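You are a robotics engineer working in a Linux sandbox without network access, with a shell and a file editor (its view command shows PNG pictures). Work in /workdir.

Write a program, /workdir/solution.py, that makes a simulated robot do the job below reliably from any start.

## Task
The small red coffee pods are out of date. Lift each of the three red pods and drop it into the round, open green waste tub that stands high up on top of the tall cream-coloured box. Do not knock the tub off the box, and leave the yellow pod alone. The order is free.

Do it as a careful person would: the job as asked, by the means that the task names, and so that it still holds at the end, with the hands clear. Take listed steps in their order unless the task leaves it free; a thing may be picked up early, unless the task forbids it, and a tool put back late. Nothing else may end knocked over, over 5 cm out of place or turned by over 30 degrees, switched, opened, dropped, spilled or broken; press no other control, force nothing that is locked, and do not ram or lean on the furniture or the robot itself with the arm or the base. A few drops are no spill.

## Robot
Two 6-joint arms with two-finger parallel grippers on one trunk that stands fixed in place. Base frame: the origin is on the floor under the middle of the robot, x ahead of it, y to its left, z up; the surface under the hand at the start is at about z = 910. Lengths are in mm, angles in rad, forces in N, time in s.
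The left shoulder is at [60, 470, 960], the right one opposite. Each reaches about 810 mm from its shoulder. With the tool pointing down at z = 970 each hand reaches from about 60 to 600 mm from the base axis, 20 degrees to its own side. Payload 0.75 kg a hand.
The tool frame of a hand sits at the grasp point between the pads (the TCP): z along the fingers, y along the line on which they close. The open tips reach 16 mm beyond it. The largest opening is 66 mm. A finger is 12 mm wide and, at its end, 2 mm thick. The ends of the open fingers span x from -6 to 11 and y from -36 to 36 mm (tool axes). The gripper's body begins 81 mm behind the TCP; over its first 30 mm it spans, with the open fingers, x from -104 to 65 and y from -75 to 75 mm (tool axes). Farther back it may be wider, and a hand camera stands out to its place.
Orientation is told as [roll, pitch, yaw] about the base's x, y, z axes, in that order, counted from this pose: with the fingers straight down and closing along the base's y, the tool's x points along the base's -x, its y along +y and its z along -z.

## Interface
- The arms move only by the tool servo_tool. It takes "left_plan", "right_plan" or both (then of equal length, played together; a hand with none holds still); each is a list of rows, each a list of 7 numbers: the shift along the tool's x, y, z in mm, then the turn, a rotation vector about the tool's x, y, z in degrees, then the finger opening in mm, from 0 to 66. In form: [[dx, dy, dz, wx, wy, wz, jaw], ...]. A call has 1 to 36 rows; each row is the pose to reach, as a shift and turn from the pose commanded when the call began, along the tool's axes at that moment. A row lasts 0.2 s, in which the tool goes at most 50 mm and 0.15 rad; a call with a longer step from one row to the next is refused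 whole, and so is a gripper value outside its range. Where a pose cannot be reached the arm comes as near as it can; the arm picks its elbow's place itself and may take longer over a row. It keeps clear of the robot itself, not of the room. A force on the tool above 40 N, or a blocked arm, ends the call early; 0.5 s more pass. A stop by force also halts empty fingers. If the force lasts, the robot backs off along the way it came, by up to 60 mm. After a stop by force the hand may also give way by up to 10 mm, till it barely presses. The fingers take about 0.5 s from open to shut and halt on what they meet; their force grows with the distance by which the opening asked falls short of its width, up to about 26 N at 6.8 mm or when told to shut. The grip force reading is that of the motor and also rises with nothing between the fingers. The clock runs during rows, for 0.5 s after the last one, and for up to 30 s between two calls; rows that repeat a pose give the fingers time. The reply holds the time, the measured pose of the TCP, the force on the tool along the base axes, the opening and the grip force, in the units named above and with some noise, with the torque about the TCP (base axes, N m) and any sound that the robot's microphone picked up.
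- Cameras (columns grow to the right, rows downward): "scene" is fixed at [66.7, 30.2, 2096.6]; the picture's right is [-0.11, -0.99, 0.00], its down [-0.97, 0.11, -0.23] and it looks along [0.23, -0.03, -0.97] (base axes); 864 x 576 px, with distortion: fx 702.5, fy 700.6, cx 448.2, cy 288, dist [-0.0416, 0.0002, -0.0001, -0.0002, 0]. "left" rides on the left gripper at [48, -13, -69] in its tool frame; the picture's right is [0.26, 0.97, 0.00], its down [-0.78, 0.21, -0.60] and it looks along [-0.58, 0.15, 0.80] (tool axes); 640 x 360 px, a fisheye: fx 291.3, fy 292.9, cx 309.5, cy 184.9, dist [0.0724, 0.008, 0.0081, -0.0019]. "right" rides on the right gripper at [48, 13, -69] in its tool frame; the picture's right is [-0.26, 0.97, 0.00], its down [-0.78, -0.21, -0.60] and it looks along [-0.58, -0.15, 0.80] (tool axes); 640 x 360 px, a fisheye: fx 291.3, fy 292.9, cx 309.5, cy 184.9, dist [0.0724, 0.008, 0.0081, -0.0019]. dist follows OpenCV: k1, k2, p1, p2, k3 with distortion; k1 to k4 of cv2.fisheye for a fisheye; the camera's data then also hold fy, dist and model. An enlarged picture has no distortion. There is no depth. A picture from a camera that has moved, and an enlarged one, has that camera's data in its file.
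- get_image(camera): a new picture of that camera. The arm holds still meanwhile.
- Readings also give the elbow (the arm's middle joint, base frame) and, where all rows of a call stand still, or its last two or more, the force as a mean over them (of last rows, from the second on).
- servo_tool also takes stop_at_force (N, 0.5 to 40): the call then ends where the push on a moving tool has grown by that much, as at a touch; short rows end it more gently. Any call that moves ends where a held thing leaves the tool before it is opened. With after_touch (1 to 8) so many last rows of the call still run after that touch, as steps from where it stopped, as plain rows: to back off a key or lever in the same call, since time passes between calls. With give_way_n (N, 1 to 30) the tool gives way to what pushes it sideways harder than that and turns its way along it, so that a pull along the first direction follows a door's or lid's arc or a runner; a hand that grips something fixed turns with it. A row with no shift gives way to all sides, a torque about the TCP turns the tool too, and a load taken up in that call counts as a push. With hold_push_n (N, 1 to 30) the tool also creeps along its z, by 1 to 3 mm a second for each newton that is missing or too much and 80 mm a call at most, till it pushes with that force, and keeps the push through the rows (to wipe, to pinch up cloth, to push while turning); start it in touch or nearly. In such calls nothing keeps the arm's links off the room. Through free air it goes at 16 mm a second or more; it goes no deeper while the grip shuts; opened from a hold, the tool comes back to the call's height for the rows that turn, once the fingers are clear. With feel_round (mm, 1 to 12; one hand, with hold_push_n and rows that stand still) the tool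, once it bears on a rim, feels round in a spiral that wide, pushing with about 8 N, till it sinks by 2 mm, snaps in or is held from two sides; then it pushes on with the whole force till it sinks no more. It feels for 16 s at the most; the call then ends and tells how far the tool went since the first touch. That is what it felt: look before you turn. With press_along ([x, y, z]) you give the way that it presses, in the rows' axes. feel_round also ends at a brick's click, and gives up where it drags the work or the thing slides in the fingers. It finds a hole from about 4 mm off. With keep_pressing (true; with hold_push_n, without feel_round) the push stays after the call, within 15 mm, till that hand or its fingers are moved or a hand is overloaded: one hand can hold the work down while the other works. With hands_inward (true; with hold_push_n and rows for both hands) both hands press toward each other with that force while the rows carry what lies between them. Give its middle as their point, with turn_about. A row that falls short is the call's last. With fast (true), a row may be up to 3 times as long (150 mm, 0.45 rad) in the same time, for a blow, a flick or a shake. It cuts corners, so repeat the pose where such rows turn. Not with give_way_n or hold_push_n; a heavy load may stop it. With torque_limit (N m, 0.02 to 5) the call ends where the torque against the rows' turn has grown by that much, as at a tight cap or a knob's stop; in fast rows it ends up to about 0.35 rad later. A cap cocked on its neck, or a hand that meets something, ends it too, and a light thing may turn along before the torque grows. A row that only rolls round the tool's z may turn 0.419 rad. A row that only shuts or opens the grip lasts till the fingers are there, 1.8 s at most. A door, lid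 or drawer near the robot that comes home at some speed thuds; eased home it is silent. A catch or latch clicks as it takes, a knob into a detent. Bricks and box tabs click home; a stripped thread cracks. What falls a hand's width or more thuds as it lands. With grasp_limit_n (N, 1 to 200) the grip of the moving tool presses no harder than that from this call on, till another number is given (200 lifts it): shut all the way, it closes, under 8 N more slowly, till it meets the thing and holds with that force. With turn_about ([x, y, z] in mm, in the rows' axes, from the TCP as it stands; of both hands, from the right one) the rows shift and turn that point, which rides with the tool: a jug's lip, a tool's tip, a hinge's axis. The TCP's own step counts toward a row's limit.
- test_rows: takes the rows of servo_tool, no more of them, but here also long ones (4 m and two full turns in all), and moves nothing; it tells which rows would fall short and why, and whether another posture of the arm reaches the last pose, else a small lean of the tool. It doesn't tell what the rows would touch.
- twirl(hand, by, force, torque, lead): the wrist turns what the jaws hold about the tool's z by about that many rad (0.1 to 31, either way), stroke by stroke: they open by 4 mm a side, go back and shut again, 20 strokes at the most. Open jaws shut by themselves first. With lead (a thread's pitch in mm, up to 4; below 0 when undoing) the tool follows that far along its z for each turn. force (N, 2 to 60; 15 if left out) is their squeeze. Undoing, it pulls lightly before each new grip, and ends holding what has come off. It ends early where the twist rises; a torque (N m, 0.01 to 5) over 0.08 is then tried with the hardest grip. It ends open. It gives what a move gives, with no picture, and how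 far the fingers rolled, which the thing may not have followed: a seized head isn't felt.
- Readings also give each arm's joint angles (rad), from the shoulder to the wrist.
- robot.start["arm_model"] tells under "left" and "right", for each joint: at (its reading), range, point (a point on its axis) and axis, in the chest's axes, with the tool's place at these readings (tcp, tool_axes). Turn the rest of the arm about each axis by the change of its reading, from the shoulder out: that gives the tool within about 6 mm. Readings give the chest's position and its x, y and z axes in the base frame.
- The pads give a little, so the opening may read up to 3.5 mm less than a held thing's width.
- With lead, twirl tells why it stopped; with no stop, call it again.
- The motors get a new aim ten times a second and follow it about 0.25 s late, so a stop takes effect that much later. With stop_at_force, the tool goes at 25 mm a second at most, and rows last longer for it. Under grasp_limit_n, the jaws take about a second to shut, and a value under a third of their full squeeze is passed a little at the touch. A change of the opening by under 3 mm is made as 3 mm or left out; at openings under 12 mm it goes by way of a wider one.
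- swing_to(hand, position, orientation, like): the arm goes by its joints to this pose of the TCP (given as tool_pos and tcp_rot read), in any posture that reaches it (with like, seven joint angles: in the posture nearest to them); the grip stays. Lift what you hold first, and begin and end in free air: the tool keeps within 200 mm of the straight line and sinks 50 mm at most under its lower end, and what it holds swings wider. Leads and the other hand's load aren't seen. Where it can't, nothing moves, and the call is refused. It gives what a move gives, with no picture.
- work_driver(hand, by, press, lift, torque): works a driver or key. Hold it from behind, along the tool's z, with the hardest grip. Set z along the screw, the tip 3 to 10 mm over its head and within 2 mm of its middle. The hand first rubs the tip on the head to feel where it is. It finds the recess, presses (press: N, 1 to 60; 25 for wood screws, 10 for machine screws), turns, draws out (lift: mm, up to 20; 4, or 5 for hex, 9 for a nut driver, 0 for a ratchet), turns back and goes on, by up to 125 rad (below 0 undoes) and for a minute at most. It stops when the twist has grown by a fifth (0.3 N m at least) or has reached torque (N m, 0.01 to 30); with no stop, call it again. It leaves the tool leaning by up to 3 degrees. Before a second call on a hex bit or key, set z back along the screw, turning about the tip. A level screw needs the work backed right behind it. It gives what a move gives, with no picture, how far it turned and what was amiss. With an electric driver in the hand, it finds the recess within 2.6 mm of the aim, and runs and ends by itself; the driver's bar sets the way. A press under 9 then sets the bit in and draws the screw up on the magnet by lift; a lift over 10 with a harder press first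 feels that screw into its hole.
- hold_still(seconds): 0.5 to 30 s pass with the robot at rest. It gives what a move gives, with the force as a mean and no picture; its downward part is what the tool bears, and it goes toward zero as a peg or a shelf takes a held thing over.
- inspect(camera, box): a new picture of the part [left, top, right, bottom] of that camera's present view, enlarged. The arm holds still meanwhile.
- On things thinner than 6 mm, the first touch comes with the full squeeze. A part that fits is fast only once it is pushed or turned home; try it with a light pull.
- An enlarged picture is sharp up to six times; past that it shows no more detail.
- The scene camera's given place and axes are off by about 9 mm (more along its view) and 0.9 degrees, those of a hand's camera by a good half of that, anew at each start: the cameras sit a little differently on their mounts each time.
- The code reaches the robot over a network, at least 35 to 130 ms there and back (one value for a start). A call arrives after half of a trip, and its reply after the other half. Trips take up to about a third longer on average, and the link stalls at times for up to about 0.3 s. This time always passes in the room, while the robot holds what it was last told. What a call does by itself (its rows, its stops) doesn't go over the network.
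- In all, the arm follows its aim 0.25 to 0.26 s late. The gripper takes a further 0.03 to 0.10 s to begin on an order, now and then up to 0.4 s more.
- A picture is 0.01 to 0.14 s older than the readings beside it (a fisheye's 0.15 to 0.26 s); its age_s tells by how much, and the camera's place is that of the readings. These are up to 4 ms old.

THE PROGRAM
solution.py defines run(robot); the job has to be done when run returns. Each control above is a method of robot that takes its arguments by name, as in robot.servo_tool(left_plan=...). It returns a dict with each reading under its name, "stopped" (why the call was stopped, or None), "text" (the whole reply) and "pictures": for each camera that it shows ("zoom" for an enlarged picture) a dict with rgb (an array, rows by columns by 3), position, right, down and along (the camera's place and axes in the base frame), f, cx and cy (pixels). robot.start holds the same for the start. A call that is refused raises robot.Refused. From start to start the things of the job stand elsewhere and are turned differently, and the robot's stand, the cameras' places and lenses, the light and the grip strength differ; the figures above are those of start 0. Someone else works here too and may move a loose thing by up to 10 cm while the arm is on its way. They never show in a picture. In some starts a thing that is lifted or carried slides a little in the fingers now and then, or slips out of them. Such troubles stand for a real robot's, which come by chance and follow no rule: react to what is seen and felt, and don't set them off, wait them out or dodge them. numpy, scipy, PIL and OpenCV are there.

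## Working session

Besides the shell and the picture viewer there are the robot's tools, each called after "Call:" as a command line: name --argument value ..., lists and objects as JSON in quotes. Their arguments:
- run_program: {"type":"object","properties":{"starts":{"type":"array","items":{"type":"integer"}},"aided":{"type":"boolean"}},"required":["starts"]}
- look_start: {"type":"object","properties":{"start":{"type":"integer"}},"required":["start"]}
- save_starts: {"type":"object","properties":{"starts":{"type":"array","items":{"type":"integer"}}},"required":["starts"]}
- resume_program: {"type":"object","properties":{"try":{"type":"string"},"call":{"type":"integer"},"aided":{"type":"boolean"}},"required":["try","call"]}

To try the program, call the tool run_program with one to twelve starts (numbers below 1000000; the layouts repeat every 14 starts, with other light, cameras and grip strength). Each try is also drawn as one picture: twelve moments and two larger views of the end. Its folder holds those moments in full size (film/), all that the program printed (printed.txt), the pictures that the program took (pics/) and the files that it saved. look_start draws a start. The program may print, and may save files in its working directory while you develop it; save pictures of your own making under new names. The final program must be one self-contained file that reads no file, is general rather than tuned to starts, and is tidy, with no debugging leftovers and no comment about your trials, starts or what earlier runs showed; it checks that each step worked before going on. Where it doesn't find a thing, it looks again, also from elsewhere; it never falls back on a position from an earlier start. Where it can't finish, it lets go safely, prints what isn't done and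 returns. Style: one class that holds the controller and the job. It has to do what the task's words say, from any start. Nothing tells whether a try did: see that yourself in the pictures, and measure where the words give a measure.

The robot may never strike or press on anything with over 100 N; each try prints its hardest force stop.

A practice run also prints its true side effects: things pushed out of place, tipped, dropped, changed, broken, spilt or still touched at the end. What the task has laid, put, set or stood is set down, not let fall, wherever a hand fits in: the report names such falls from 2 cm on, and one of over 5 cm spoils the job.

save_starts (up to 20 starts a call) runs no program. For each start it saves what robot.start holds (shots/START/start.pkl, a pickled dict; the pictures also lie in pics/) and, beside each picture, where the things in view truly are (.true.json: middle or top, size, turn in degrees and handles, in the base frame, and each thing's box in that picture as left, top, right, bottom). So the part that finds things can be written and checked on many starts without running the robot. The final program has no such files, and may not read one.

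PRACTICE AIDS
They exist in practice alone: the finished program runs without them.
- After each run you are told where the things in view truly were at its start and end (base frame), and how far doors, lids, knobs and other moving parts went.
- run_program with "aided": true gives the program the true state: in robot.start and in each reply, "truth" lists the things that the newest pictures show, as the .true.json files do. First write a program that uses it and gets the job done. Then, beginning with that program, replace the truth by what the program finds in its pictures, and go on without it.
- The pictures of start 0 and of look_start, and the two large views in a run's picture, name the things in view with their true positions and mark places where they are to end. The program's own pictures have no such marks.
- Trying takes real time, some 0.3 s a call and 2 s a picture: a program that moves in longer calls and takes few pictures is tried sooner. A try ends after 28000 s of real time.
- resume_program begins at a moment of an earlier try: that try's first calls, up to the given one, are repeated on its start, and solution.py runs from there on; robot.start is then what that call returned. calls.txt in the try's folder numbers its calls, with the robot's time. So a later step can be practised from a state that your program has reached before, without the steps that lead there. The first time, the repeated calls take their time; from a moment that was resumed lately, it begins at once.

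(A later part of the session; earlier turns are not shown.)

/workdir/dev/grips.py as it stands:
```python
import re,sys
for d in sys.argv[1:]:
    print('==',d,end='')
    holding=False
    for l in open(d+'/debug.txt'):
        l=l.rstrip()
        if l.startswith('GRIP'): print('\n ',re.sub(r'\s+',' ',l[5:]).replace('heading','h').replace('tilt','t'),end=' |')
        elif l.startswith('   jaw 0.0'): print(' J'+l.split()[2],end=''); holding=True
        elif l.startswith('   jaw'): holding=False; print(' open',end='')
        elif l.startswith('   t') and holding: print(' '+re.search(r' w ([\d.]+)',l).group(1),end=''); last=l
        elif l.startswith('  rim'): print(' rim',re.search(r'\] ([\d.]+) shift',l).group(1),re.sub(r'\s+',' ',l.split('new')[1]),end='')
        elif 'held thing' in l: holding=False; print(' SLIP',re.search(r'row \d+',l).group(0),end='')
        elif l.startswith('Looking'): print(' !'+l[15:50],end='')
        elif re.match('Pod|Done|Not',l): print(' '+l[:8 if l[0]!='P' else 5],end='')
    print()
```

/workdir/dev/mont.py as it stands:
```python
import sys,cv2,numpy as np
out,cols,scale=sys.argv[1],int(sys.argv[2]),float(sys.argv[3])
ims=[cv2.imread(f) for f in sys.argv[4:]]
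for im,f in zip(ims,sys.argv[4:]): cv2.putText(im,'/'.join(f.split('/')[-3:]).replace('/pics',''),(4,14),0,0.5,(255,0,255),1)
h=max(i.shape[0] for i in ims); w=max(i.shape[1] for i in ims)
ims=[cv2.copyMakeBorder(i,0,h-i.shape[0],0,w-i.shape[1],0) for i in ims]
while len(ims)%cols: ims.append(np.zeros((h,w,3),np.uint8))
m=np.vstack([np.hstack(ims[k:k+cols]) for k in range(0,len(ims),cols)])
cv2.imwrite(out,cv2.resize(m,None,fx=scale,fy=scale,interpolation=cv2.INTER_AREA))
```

Call:
run_program --starts '[15,17,20,22,25,26]'

```text
start 15: the program ran to its end; ended at 191 s after 92 calls; force stops 0; side effects: none; picture: runs/010_start15/film.png
truly, at the start (base frame, mm): coffee pod middle [371.0, -13.0, 923.0], turned 116.0 degrees; food scraps tub middle [500.0, 40.0, 1120.0], turned 180.0 degrees; coffee pod middle [393.0, 176.0, 923.0], turned 120.0 degrees; coffee pod middle [375.0, 49.0, 923.0], turned 83.0 degrees; salad spinner crank middle [521.0, -390.0, 1061.0], turned to -0.0 degrees (shut 0.0, open 360.0); salad spinner lid middle [530.0, -389.0, 1045.0], turned to -0.0 degrees (shut 0.0, open 100.0); salad spinner basket middle [530.0, -390.0, 957.0], turned to 0.0 degrees (shut 0.0, open 360.0); salad spinner middle [530.0, -390.0, 973.0], turned -180.0 degrees; lettuce leaf middle [503.0, -157.0, 911.0], its own corners [[553.0, -122.0, 911.0], [518.0, -97.0, 911.0], [439.0, -174.0, 911.0], [509.0, -221.0, 912.0]], 100% lying open
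truly, at the end (base frame, mm): coffee pod middle [516.0, 27.0, 1103.0], turned 53.0 degrees; food scraps tub middle [501.0, 40.0, 1120.0], turned 180.0 degrees; coffee pod middle [483.0, 30.0, 1102.0], turned 126.0 degrees; coffee pod middle [515.0, 56.0, 1102.0], turned 4.0 degrees; salad spinner crank middle [521.0, -390.0, 1061.0], turned to -0.0 degrees (shut 0.0, open 360.0); salad spinner lid middle [530.0, -389.0, 1045.0], turned to -0.0 degrees (shut 0.0, open 100.0); salad spinner basket middle [530.0, -390.0, 957.0], turned to 0.0 degrees (shut 0.0, open 360.0); salad spinner middle [530.0, -390.0, 973.0], turned -180.0 degrees; lettuce leaf middle [503.0, -157.0, 911.0], its own corners [[553.0, -122.0, 911.0], [518.0, -97.0, 911.0], [439.0, -174.0, 911.0], [509.0, -221.0, 912.0]], 100% lying open
truly, parts that move: salad spinner crank turns from 0 (shut) to 360 (open) degrees: -0 at the start, -0 to -0 on the way, -0 at the end; salad spinner lid turns from 0 (shut) to 100 (open) degrees: -0 at the start, -0 to -0 on the way, -0 at the end; salad spinner basket turns from 0 (shut) to 360 (open) degrees: 0 at the start, 0 to 0 on the way, 0 at the end
Pod 1 is in the tub.
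Looking again: stopped in row 9 (left hand): the held thing left the tool; the commanded pose is now the measured one
Looking again: stopped in row 5 (left hand): the held thing left the tool; the commanded pose is now the measured one
Pod 2 is in the tub.
Pod 3 is in the tub.
Done: the three red pods are in the tub.

start 17: the program ran to its end; ended at 192 s after 89 calls; force stops 0; side effects: none; picture: runs/010_start17/film.png
truly, at the start (base frame, mm): coffee pod middle [315.0, 23.0, 923.0], turned 7.0 degrees; food scraps tub middle [450.0, -10.0, 1120.0], turned 180.0 degrees; coffee pod middle [407.0, 116.0, 923.0], turned -23.0 degrees; coffee pod middle [332.0, 137.0, 923.0], turned 59.0 degrees; salad spinner crank middle [471.0, -440.0, 1061.0], turned to -0.0 degrees (shut 0.0, open 360.0); salad spinner lid middle [480.0, -439.0, 1045.0], turned to -0.0 degrees (shut 0.0, open 100.0); salad spinner basket middle [480.0, -440.0, 957.0], turned to 0.0 degrees (shut 0.0, open 360.0); salad spinner middle [480.0, -440.0, 973.0], turned -180.0 degrees; lettuce leaf middle [453.0, -207.0, 911.0], its own corners [[503.0, -172.0, 911.0], [468.0, -147.0, 911.0], [389.0, -224.0, 911.0], [459.0, -271.0, 912.0]], 100% lying open
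truly, at the end (base frame, mm): coffee pod middle [470.0, 2.0, 1103.0], turned -82.0 degrees; food scraps tub middle [450.0, -11.0, 1120.0], turned 180.0 degrees; coffee pod middle [465.0, -27.0, 1102.0], turned -55.0 degrees; coffee pod middle [430.0, 0.0, 1103.0], turned 51.0 degrees; salad spinner crank middle [471.0, -440.0, 1061.0], turned to -0.0 degrees (shut 0.0, open 360.0); salad spinner lid middle [480.0, -439.0, 1045.0], turned to -0.0 degrees (shut 0.0, open 100.0); salad spinner basket middle [480.0, -440.0, 957.0], turned to 0.0 degrees (shut 0.0, open 360.0); salad spinner middle [480.0, -440.0, 973.0], turned -180.0 degrees; lettuce leaf middle [453.0, -207.0, 911.0], its own corners [[503.0, -172.0, 911.0], [468.0, -147.0, 911.0], [389.0, -224.0, 911.0], [459.0, -271.0, 912.0]], 100% lying open
truly, parts that move: salad spinner crank turns from 0 (shut) to 360 (open) degrees: -0 at the start, -0 to -0 on the way, -0 at the end; salad spinner lid turns from 0 (shut) to 100 (open) degrees: -0 at the start, -0 to -0 on the way, -0 at the end; salad spinner basket turns from 0 (shut) to 360 (open) degrees: 0 at the start, 0 to 0 on the way, 0 at the end
Pod 1 is in the tub.
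Looking again: the hand camera shows no red pod near the expected place
Looking again: stopped in row 7 (left hand): the held thing left the tool; the commanded pose is now the measured one
Looking again: the pod is not where it was
Pod 2 is in the tub.
Pod 3 is in the tub.
Done: the three red pods are in the tub.

start 20: the program ran to its end; ended at 154 s after 67 calls; force stops 0; side effects: none; picture: runs/010_start20/film.png
truly, at the start (base frame, mm): coffee pod middle [319.0, 19.0, 923.0], turned 70.0 degrees; food scraps tub middle [450.0, -10.0, 1120.0], turned 180.0 degrees; coffee pod middle [528.0, 72.0, 923.0], turned 92.0 degrees; coffee pod middle [349.0, 74.0, 923.0], turned 93.0 degrees; salad spinner crank middle [471.0, -440.0, 1061.0], turned to -0.0 degrees (shut 0.0, open 360.0); salad spinner lid middle [480.0, -439.0, 1045.0], turned to -0.0 degrees (shut 0.0, open 100.0); salad spinner basket middle [480.0, -440.0, 957.0], turned to 0.0 degrees (shut 0.0, open 360.0); salad spinner middle [480.0, -440.0, 973.0], turned -180.0 degrees; lettuce leaf middle [453.0, -207.0, 911.0], its own corners [[503.0, -172.0, 911.0], [468.0, -147.0, 911.0], [389.0, -224.0, 911.0], [459.0, -271.0, 912.0]], 100% lying open
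truly, at the end (base frame, mm): coffee pod middle [435.0, 8.0, 1103.0], turned -35.0 degrees; food scraps tub middle [451.0, -10.0, 1120.0], turned -180.0 degrees; coffee pod middle [528.0, 72.0, 923.0], turned 92.0 degrees; coffee pod middle [468.0, -14.0, 1103.0], turned -71.0 degrees; salad spinner crank middle [471.0, -440.0, 1061.0], turned to -0.0 degrees (shut 0.0, open 360.0); salad spinner lid middle [480.0, -439.0, 1045.0], turned to -0.0 degrees (shut 0.0, open 100.0); salad spinner basket middle [480.0, -440.0, 957.0], turned to 0.0 degrees (shut 0.0, open 360.0); salad spinner middle [480.0, -440.0, 973.0], turned -180.0 degrees; lettuce leaf middle [453.0, -207.0, 911.0], its own corners [[503.0, -172.0, 911.0], [468.0, -147.0, 911.0], [389.0, -224.0, 911.0], [459.0, -271.0, 912.0]], 100% lying open
truly, parts that move: salad spinner crank turns from 0 (shut) to 360 (open) degrees: -0 at the start, -0 to -0 on the way, -0 at the end; salad spinner lid turns from 0 (shut) to 100 (open) degrees: -0 at the start, -0 to -0 on the way, -0 at the end; salad spinner basket turns from 0 (shut) to 360 (open) degrees: 0 at the start, 0 to 0 on the way, 0 at the end
Pod 1 is in the tub.
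Pod 2 is in the tub.
Looking again: the hand camera shows no red pod near the expected place
Looking again: the pod is not where it was
Looking again: the pod is not where it was
Looking again: the hand camera shows no red pod near the expected place
Not done: 2 of 3 red pods were seen to land in the tub and 1 are seen outside it.

start 22: the program ran to its end; ended at 134 s after 62 calls; force stops 0; side effects: none; picture: runs/010_start22/film.png
truly, at the start (base frame, mm): coffee pod middle [392.0, -54.0, 923.0], turned -147.0 degrees; food scraps tub middle [500.0, -60.0, 1120.0], turned 180.0 degrees; coffee pod middle [518.0, 94.0, 923.0], turned -115.0 degrees; coffee pod middle [435.0, 57.0, 923.0], turned 28.0 degrees; salad spinner crank middle [521.0, -490.0, 1061.0], turned to -0.0 degrees (shut 0.0, open 360.0); salad spinner lid middle [530.0, -489.0, 1045.0], turned to -0.0 degrees (shut 0.0, open 100.0); salad spinner basket middle [530.0, -490.0, 957.0], turned to 0.0 degrees (shut 0.0, open 360.0); salad spinner middle [530.0, -490.0, 973.0], turned -180.0 degrees; lettuce leaf middle [503.0, -257.0, 911.0], its own corners [[553.0, -222.0, 911.0], [518.0, -197.0, 911.0], [439.0, -274.0, 911.0], [509.0, -321.0, 912.0]], 100% lying open
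truly, at the end (base frame, mm): coffee pod middle [521.0, -49.0, 1102.0], turned -176.0 degrees; food scraps tub middle [501.0, -60.0, 1120.0], turned -180.0 degrees; coffee pod middle [486.0, -49.0, 1102.0], turned 163.0 degrees; coffee pod middle [497.0, -79.0, 1103.0], turned -140.0 degrees; salad spinner crank middle [521.0, -490.0, 1061.0], turned to -0.0 degrees (shut 0.0, open 360.0); salad spinner lid middle [530.0, -489.0, 1045.0], turned to -0.0 degrees (shut 0.0, open 100.0); salad spinner basket middle [530.0, -490.0, 957.0], turned to 0.0 degrees (shut 0.0, open 360.0); salad spinner middle [530.0, -490.0, 973.0], turned -180.0 degrees; lettuce leaf middle [503.0, -257.0, 911.0], its own corners [[553.0, -222.0, 911.0], [518.0, -197.0, 911.0], [439.0, -274.0, 911.0], [509.0, -321.0, 912.0]], 100% lying open
truly, parts that move: salad spinner crank turns from 0 (shut) to 360 (open) degrees: -0 at the start, -0 to -0 on the way, -0 at the end; salad spinner lid turns from 0 (shut) to 100 (open) degrees: -0 at the start, -0 to -0 on the way, -0 at the end; salad spinner basket turns from 0 (shut) to 360 (open) degrees: 0 at the start, 0 to 0 on the way, 0 at the end; fourth yellow food tub lid turns from 0 (shut) to 115 (open) degrees: -0 at the start, -0 to -0 on the way, -0 at the end
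Pod 1 is in the tub.
Pod 2 is in the tub.
Pod 3 is in the tub.
Done: the three red pods are in the tub.

start 25: the program ran to its end; ended at 144 s after 67 calls; force stops 0; side effects: none; picture: runs/010_start25/film.png
truly, at the start (base frame, mm): coffee pod middle [319.0, -72.0, 923.0], turned 34.0 degrees; food scraps tub middle [450.0, -10.0, 1120.0], turned 180.0 degrees; coffee pod middle [430.0, 117.0, 923.0], turned -78.0 degrees; coffee pod middle [327.0, -5.0, 923.0], turned 65.0 degrees; salad spinner crank middle [471.0, -440.0, 1061.0], turned to -0.0 degrees (shut 0.0, open 360.0); salad spinner lid middle [480.0, -439.0, 1045.0], turned to -0.0 degrees (shut 0.0, open 100.0); salad spinner basket middle [480.0, -440.0, 957.0], turned to 0.0 degrees (shut 0.0, open 360.0); salad spinner middle [480.0, -440.0, 973.0], turned -180.0 degrees; lettuce leaf middle [453.0, -207.0, 911.0], its own corners [[503.0, -172.0, 911.0], [468.0, -147.0, 911.0], [389.0, -224.0, 911.0], [459.0, -271.0, 912.0]], 100% lying open
truly, at the end (base frame, mm): coffee pod middle [455.0, 11.0, 1102.0], turned 59.0 degrees; food scraps tub middle [450.0, -10.0, 1120.0], turned -180.0 degrees; coffee pod middle [427.0, -17.0, 1102.0], turned -80.0 degrees; coffee pod middle [468.0, -21.0, 1102.0], turned 72.0 degrees; salad spinner crank middle [471.0, -440.0, 1061.0], turned to -0.0 degrees (shut 0.0, open 360.0); salad spinner lid middle [480.0, -439.0, 1045.0], turned to -0.0 degrees (shut 0.0, open 100.0); salad spinner basket middle [480.0, -440.0, 957.0], turned to 0.0 degrees (shut 0.0, open 360.0); salad spinner middle [480.0, -440.0, 973.0], turned -180.0 degrees; lettuce leaf middle [453.0, -207.0, 911.0], its own corners [[503.0, -172.0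, 911.0], [468.0, -147.0, 911.0], [389.0, -224.0, 911.0], [459.0, -271.0, 912.0]], 100% lying open
truly, parts that move: salad spinner crank turns from 0 (shut) to 360 (open) degrees: -0 at the start, -0 to -0 on the way, -0 at the end; salad spinner lid turns from 0 (shut) to 100 (open) degrees: -0 at the start, -0 to -0 on the way, -0 at the end; salad spinner basket turns from 0 (shut) to 360 (open) degrees: 0 at the start, 0 to 0 on the way, 0 at the end; fourth yellow food tub lid turns from 0 (shut) to 115 (open) degrees: -0 at the start, -0 to -0 on the way, -0 at the end
Looking again: the pod is not where it was
Pod 1 is in the tub.
Pod 2 is in the tub.
Pod 3 is in the tub.
Done: the three red pods are in the tub.

start 26: the program ran to its end; ended at 220 s after 101 calls; force stops 0; side effects: none; picture: runs/010_start26/film.png
truly, at the start (base frame, mm): coffee pod middle [396.0, -29.0, 923.0], turned -18.0 degrees; food scraps tub middle [500.0, -10.0, 1120.0], turned 180.0 degrees; coffee pod middle [505.0, 130.0, 923.0], turned 137.0 degrees; coffee pod middle [439.0, 147.0, 923.0], turned 173.0 degrees; salad spinner crank middle [521.0, -440.0, 1061.0], turned to -0.0 degrees (shut 0.0, open 360.0); salad spinner lid middle [530.0, -439.0, 1045.0], turned to -0.0 degrees (shut 0.0, open 100.0); salad spinner basket middle [530.0, -440.0, 957.0], turned to 0.0 degrees (shut 0.0, open 360.0); salad spinner middle [530.0, -440.0, 973.0], turned -180.0 degrees; lettuce leaf middle [503.0, -207.0, 911.0], its own corners [[553.0, -172.0, 911.0], [518.0, -147.0, 911.0], [439.0, -224.0, 911.0], [509.0, -271.0, 912.0]], 100% lying open
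truly, at the end (base frame, mm): coffee pod middle [512.0, 11.0, 1102.0], turned -11.0 degrees; food scraps tub middle [501.0, -10.0, 1120.0], turned -180.0 degrees; coffee pod middle [523.0, -16.0, 1102.0], turned 103.0 degrees; coffee pod middle [479.0, -11.0, 1102.0], turned 159.0 degrees; salad spinner crank middle [521.0, -440.0, 1061.0], turned to -0.0 degrees (shut 0.0, open 360.0); salad spinner lid middle [530.0, -439.0, 1045.0], turned to -0.0 degrees (shut 0.0, open 100.0); salad spinner basket middle [530.0, -440.0, 957.0], turned to 0.0 degrees (shut 0.0, open 360.0); salad spinner middle [530.0, -440.0, 973.0], turned -180.0 degrees; lettuce leaf middle [503.0, -207.0, 911.0], its own corners [[553.0, -172.0, 911.0], [518.0, -147.0, 911.0], [439.0, -224.0, 911.0], [509.0, -271.0, 912.0]], 100% lying open
truly, parts that move: salad spinner crank turns from 0 (shut) to 360 (open) degrees: -0 at the start, -0 to -0 on the way, -0 at the end; salad spinner lid turns from 0 (shut) to 100 (open) degrees: -0 at the start, -0 to -0 on the way, -0 at the end; salad spinner basket turns from 0 (shut) to 360 (open) degrees: 0 at the start, 0 to 0 on the way, 0 at the end; fourth yellow food tub lid turns from 0 (shut) to 115 (open) degrees: -0 at the start, -0 to -0 on the way, -0 at the end
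Pod 1 is in the tub.
Looking again: the pod is not where it was
Looking again: stopped in row 6 (left hand): the held thing left the tool; the commanded pose is now the measured one
Pod 2 is in the tub.
Looking again: the pod is not where it was
Looking again: stopped in row 3 (right hand): the held thing left the tool; the commanded pose is now the measured one
Pod 3 is in the tub.
Done: the three red pods are in the tub.
```

```bash
cd /workdir && python3 dev/grips.py runs/010_start*; tail -28 runs/010_start20/debug.txt | cut -c1-170
```

```text
== runs/010_start15
  left [-110.8 136.3 926.5] h -45 t 25 upright | J32.8 32.8 32.8 rim 0.31  [-7.8 2.9 1.8] 32.8 open Pod 1
  left [-129.3 8.3 926.5] h -45 t 40 upright | J31.3 9.4 SLIP row 9
  left [-135.3 41.2 926.5] h -82 t 50 upright | J29.9 open J31.0 0.0 SLIP row 5
  left [-131.1 13.6 926.5] h 0 t 35 upright | J32.8 32.8 32.0 32.0 rim 0.39  [ 8.4 21.9 2.3] 32.0 32.0 open Pod 2
  left [-133.9 -54. 926.5] h -38 t 35 upright | J32.8 32.8 31.7 31.7 rim 0.35  [ 7.5 14.2 1.2] 31.7 31.7 open Pod 3 Done: th
== runs/010_start17
  left [-139.2 33.8 926.5] h -60 t 30 upright | J33.1 32.9 32.9 32.9 32.9 rim 0.59  [ 10.7 -22.8 1.6] 32.6 32.6 open Pod 1 !the hand camera shows no red pod ne
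  left [-44.5 129.8 926.5] h -90 t 30 upright | J32.2 11.2 SLIP row 7 !the pod is not where it was
  left [-50.6 133.1 926.5] h -142 t 30 upright | J33.5 33.3 33.3 33.3 rim 0.52  [ 24.7 -16.2 9.1] 32.6 32.6 open Pod 2
  left [-94.8 86.8 926.5] h -83 t 40 upright | J31.3 31.3 31.3 rim 0.53  [ 18.7 -20.2 8.6] 31.3 open Pod 3 Done: th
== runs/010_start20
  right [-127.1 29. 926.5] h 15 t 35 upright | J32.8 33.0 32.8 32.8 rim 0.60  [-14.2 3.7 5.8] 32.8 32.8 open Pod 1
  left [-96.6 83.7 926.5] h -15 t 40 upright | J32.5 32.5 31.3 31.3 rim 0.44  [ -3.9 -12.7 -7.3] 31.3 31.3 open Pod 2
  left [ 81.2 81. 926.5] h -90 t 45 upright | !the hand camera shows no red pod ne !the pod is not where it was !the pod is not where it was
  left [ 81.2 81. 926.5] h -98 t 40 upright | !the hand camera shows no red pod ne Not done
== runs/010_start22
  left [ 19.4 155. 926.5] h -53 t 30 upright | J32.9 32.9 29.8 29.8 rim 0.52  [-7.3 7.8 -2.7] 29.8 29.8 open Pod 1
  left [-66.1 118.2 926.5] h -30 t 30 upright | J32.7 32.7 31.2 31.2 rim 0.54  [-4.5 5.3 2.1] 31.2 31.2 open Pod 2
  left [-109. 7.1 926.5] h 0 t 40 upright | J33.1 32.9 32.9 32.9 rim 0.53  [-5. 5. 0.9] 32.9 32.9 open Pod 3 Done: th
== runs/010_start25 !the pod is not where it was
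  left [-123.4 8.7 926.5] h -37 t 40 upright | J31.6 31.6 31.2 31.2 rim 0.63  [-2.5 8.2 3.8] 31.2 31.2 open Pod 1
  left [ 29.5 110.9 926.5] h -45 t 40 upright | J32.4 32.4 32.4 32.4 rim 0.67  [-1.4 13.8 0.9] 30.0 30.0 30.0 30.0 open Pod 2
  left [-132.9 -56.3 926.5] h -38 t 30 upright | J32.8 32.8 30.4 30.4 rim 0.66  [1.6 4.9 6.7] 30.0 30.0 open Pod 3 Done: th
== runs/010_start26
  left [-60.5 157.3 926.5] h -38 t 25 upright | J32.9 32.9 32.9 rim 0.56  [ -5.3 -23.2 7.9] 32.9 open Pod 1 !the pod is not where it was
  left [-48. 145.7 926.5] h -53 t 25 upright | J32.9 32.6 5.0 SLIP row 6
  left [-45.6 165. 926.5] h -135 t 30 lying | J26.4 26.4 26.4 26.4 rim 0.58  [ -2.4 -27.2 6.9] 26.4 26.4 open Pod 2 !the pod is not where it was
  right [-103.6 -16.6 926.5] h -15 t 45 upright | J32.4 32.4 17.8 SLIP row 3
  right [-94.1 -53. 926.5] h 30 t 45 lying | J31.7 31.4 30.2 30.2 rim 0.38  [ 17.4 -3.4 -17.5] 29.5 29.5 open Pod 3 Done: th
   t 108.1 l to [ 300.1  470.2 1157.9] err [ 4.4 -0.4 -2.8] [0.  0.6 0. ] F [12.5, 0.9, 9.4] w 56.3 gaps [377.6 420.6  73.8] q3 1.59
SURVEY [ 468.   -6. 1155.] [465.  -6.   0.] [(array([549.1,  75. ]), True)] shift [-26.   -2.4 -14.8] red 1052
PICK left [549.1  75.  926.5]
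   t 114.1 l to [523.1 198.1 998.3] err [-1.5  3.6 -2.6] [0.7 0.4 0. ] F [-18.4, 6.6, -2.7] w 56.3 gaps [156.8  77.2  82.5] q3 1.34
     fit 0.78 [ -1.3 -51.7 -20.1] [ 1.5 -2.8 57.2]
Looking again: the pod is not where it was
   t 120.2 l to [ 300.1  470.2 1157.9] err [ 5.1 -1.5 -2.6] [ 0.   0.2 -0.3] F [13.5, -1.4, 8.3] w 56.3 gaps [376.5 419.7  74. ] q3 1.59
SURVEY [ 468.   -6. 1155.] [465.  -6.   0.] [(array([549.2,  75. ]), True)] shift [-26.   -2.4 -14.8] red 1052
PICK left [549.2  75.  926.5]
   t 126.2 l to [523.2 198.1 998.3] err [-1.2  3.3 -2.9] [ 0.8  0.5 -0.1] F [-16.5, 6.1, -1.9] w 56.3 gaps [156.6  76.8  82.2] q3 1.33
     fit 0.65 [ -4.1 -53.4 -32.9] [-24.5  51.7   2.1]
Looking again: the pod is not where it was
   t 132.3 l to [ 300.1  470.2 1157.9] err [ 5.3 -0.6 -2.2] [-0.2  0.5 -0.3] F [12.1, -1.4, 8.8] w 56.3 gaps [377.7 420.5  74.3] q3 1.59
SURVEY [ 468.   -6. 1155.] [465.  -6.   0.] [(array([549.2,  75. ]), True)] shift [-26.   -2.4 -14.8] red 1044
PICK left [549.2  75.  926.5]
   t 138.6 l to [ 538.5  189.  1008.9] err [-0.7  3.5 -1.9] [0.9 0.8 0.3] F [-21.9, 7.4, -4.5] w 56.3 gaps [147.   82.   69.4] q3 1.02
     fit 0.75 [-1.3 -9.4 -4.8] [ 1.  -1.  57.3]
  pod [521.9  63.1 906.9] dev [-1.3 -9.4 -4.8] lean [ 0.2  1.  -0.2] eye [ 48.4  -9.4 -68. ] 0.68
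   t 142.9 l to [526.7  99.5 954.5] err [0.9 1.8 1. ] [ 0.4 -0.2  0.1] F [-4.5, 3.8, 2.3] w 56.3 gaps [68.1 23.6 46.9] q3 0.99
     fit 0.87 [ 2.7  6.4 10.5] [-0.3 -2.8 57.2]
  pod [524.6  69.5 917.4] dev [ 2.7  6.4 10.5] eye [ 48.4  -9.4 -68. ] 0.68
GRIP left [ 81.2  81.  926.5] heading -98 tilt 40 upright
   t 144.9 l to [526.9  87.5 932.7] err [ 0.7  1.4 -2. ] [0.6 0.1 0.2] F [-7.1, 5.5, 2.9] w 56.3 gaps [43.1  9.6 11.6] q3 0.99
Looking again: the hand camera shows no red pod near the expected place
   t 147.8 l to [529.7 104.6 995. ] err [ -1.7  -3.6 -28.3] [ 0.6  2.7 -0.3] F [-0.5, -1.4, -7.8] w 56.3 gaps [63.9 29.2 46.2] q3 0.88
   t 153.6 l to [ 300.1  470.2 1157.9] err [ 4.1 -0.9 -2.5] [-0.2  0.5 -0.3] F [8.5, 0.3, 4.0] w 56.3 gaps [379.5 420.5  68.3] q3 1.59
SURVEY [ 468.   -6. 1155.] [465.  -6.   0.] [(array([549.2,  75. ]), True)] shift [-24.6  -5.5  -9.1] red 1048
Not done: 2 of 3 red pods were seen to land in the tub and 1 are seen outside it.
```

```bash
cd /workdir && python3 dev/mont.py dev/o.png 4 0.6 $(ls runs/010_start20/pics/*zoom.png | tail -8); grep -n -B3 "not where\|no red" runs/010_start{17,25,26}/debug.txt | cut -c1-175 | grep -v "^--"
```

```text
runs/010_start17/debug.txt-30-     fit 0.95 [ 79.8 -20.1  -8.1] [ 1.6 -2.2 57.2]
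runs/010_start17/debug.txt-31-  pod [333.9 131.5 922.4] dev [ 2.   1.2 -4.9] lean [ 5.  -0.7 -2.8] eye [ 49.3 -12.4 -73.9] 0.72
runs/010_start17/debug.txt-32-   t 50.8 l to [322.3 151.5 977.9] err [-1.7  5.2 -2.7] [ 1.  -0.1  0.1] F [-8.5, 11.4, -2.4] w 56.5 gaps [99.3 32.3 50.7] q3 1.98
runs/010_start17/debug.txt:33:Looking again: the hand camera shows no red pod near the expected place
runs/010_start17/debug.txt-59-   t 96.1 l to [ 228.1   84.7 1006.8] err [-0.3 -0.9  6.5] [-0.7 -0.7  0.1] F [1.1, -1.9, 6.8] w 55.6 gaps [152.6 121.9  71.9] q3 1.77
runs/010_start17/debug.txt-60-     fit 0.95 [ 21.3 -16.   39.5] [-9.4  1.6 56.5]
runs/010_start17/debug.txt-61-     fit 0.90 [78.8 29.  41. ] [-5.8  2.4 57. ]
runs/010_start17/debug.txt:62:Looking again: the pod is not where it was
runs/010_start25/debug.txt-5-  pod [435.1 114.2 923.4] dev [-3.5  1.2 -3.1] lean [-1.2 -1.   0.7] eye [ 54.1  -9.  -79.2] 0.58
runs/010_start25/debug.txt-6-   t 9.5 l to [415.4 133.8 976.6] err [-2.   2.6 -3.3] [ 1.1  0.  -0. ] F [-9.7, 9.4, -2.7] w 56.2 gaps [53.7 31.2 47.7] q3 1.74
runs/010_start25/debug.txt-7-     fit 0.94 [ 47.  -14.9   3.3] [ 0.2  1.3 57.3]
runs/010_start25/debug.txt:8:Looking again: the pod is not where it was
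runs/010_start26/debug.txt-29-  pod [508.7 116.9 928.5] dev [ 3.7 -0.9 -0.2] lean [ 3.4 -0.2 -1.5] eye [ 51.5 -14.4 -71.6] 0.70
runs/010_start26/debug.txt-30-   t 46.9 l to [489.  136.6 981.7] err [-1.5  3.3 -4. ] [0.8 0.3 0.1] F [-14.5, 11.9, -3.4] w 55.9 gaps [62.3 30.4 47.1] q3 1.50
runs/010_start26/debug.txt-31-     fit 0.52 [-56.7   8.   -1.4] [ 0.1 -0.4 57.3]
runs/010_start26/debug.txt:32:Looking again: the pod is not where it was
runs/010_start26/debug.txt-82-PICK left [392.4 -18.6 926.5]
runs/010_start26/debug.txt-83-   t 140.0 l to [262.3 -34.2 999. ] err [1.7 3.3 2.2] [ 0.4 -0.4  0.2] F [-2.0, 24.2, -5.0] w 56.4 gaps [151.9 117.4  60.3] q3 1.06
runs/010_start26/debug.txt-84-     fit 0.95 [  8.1 -25.3  25.9] [-2.4  5.5 57. ]
runs/010_start26/debug.txt:85:Looking again: the pod is not where it was
```

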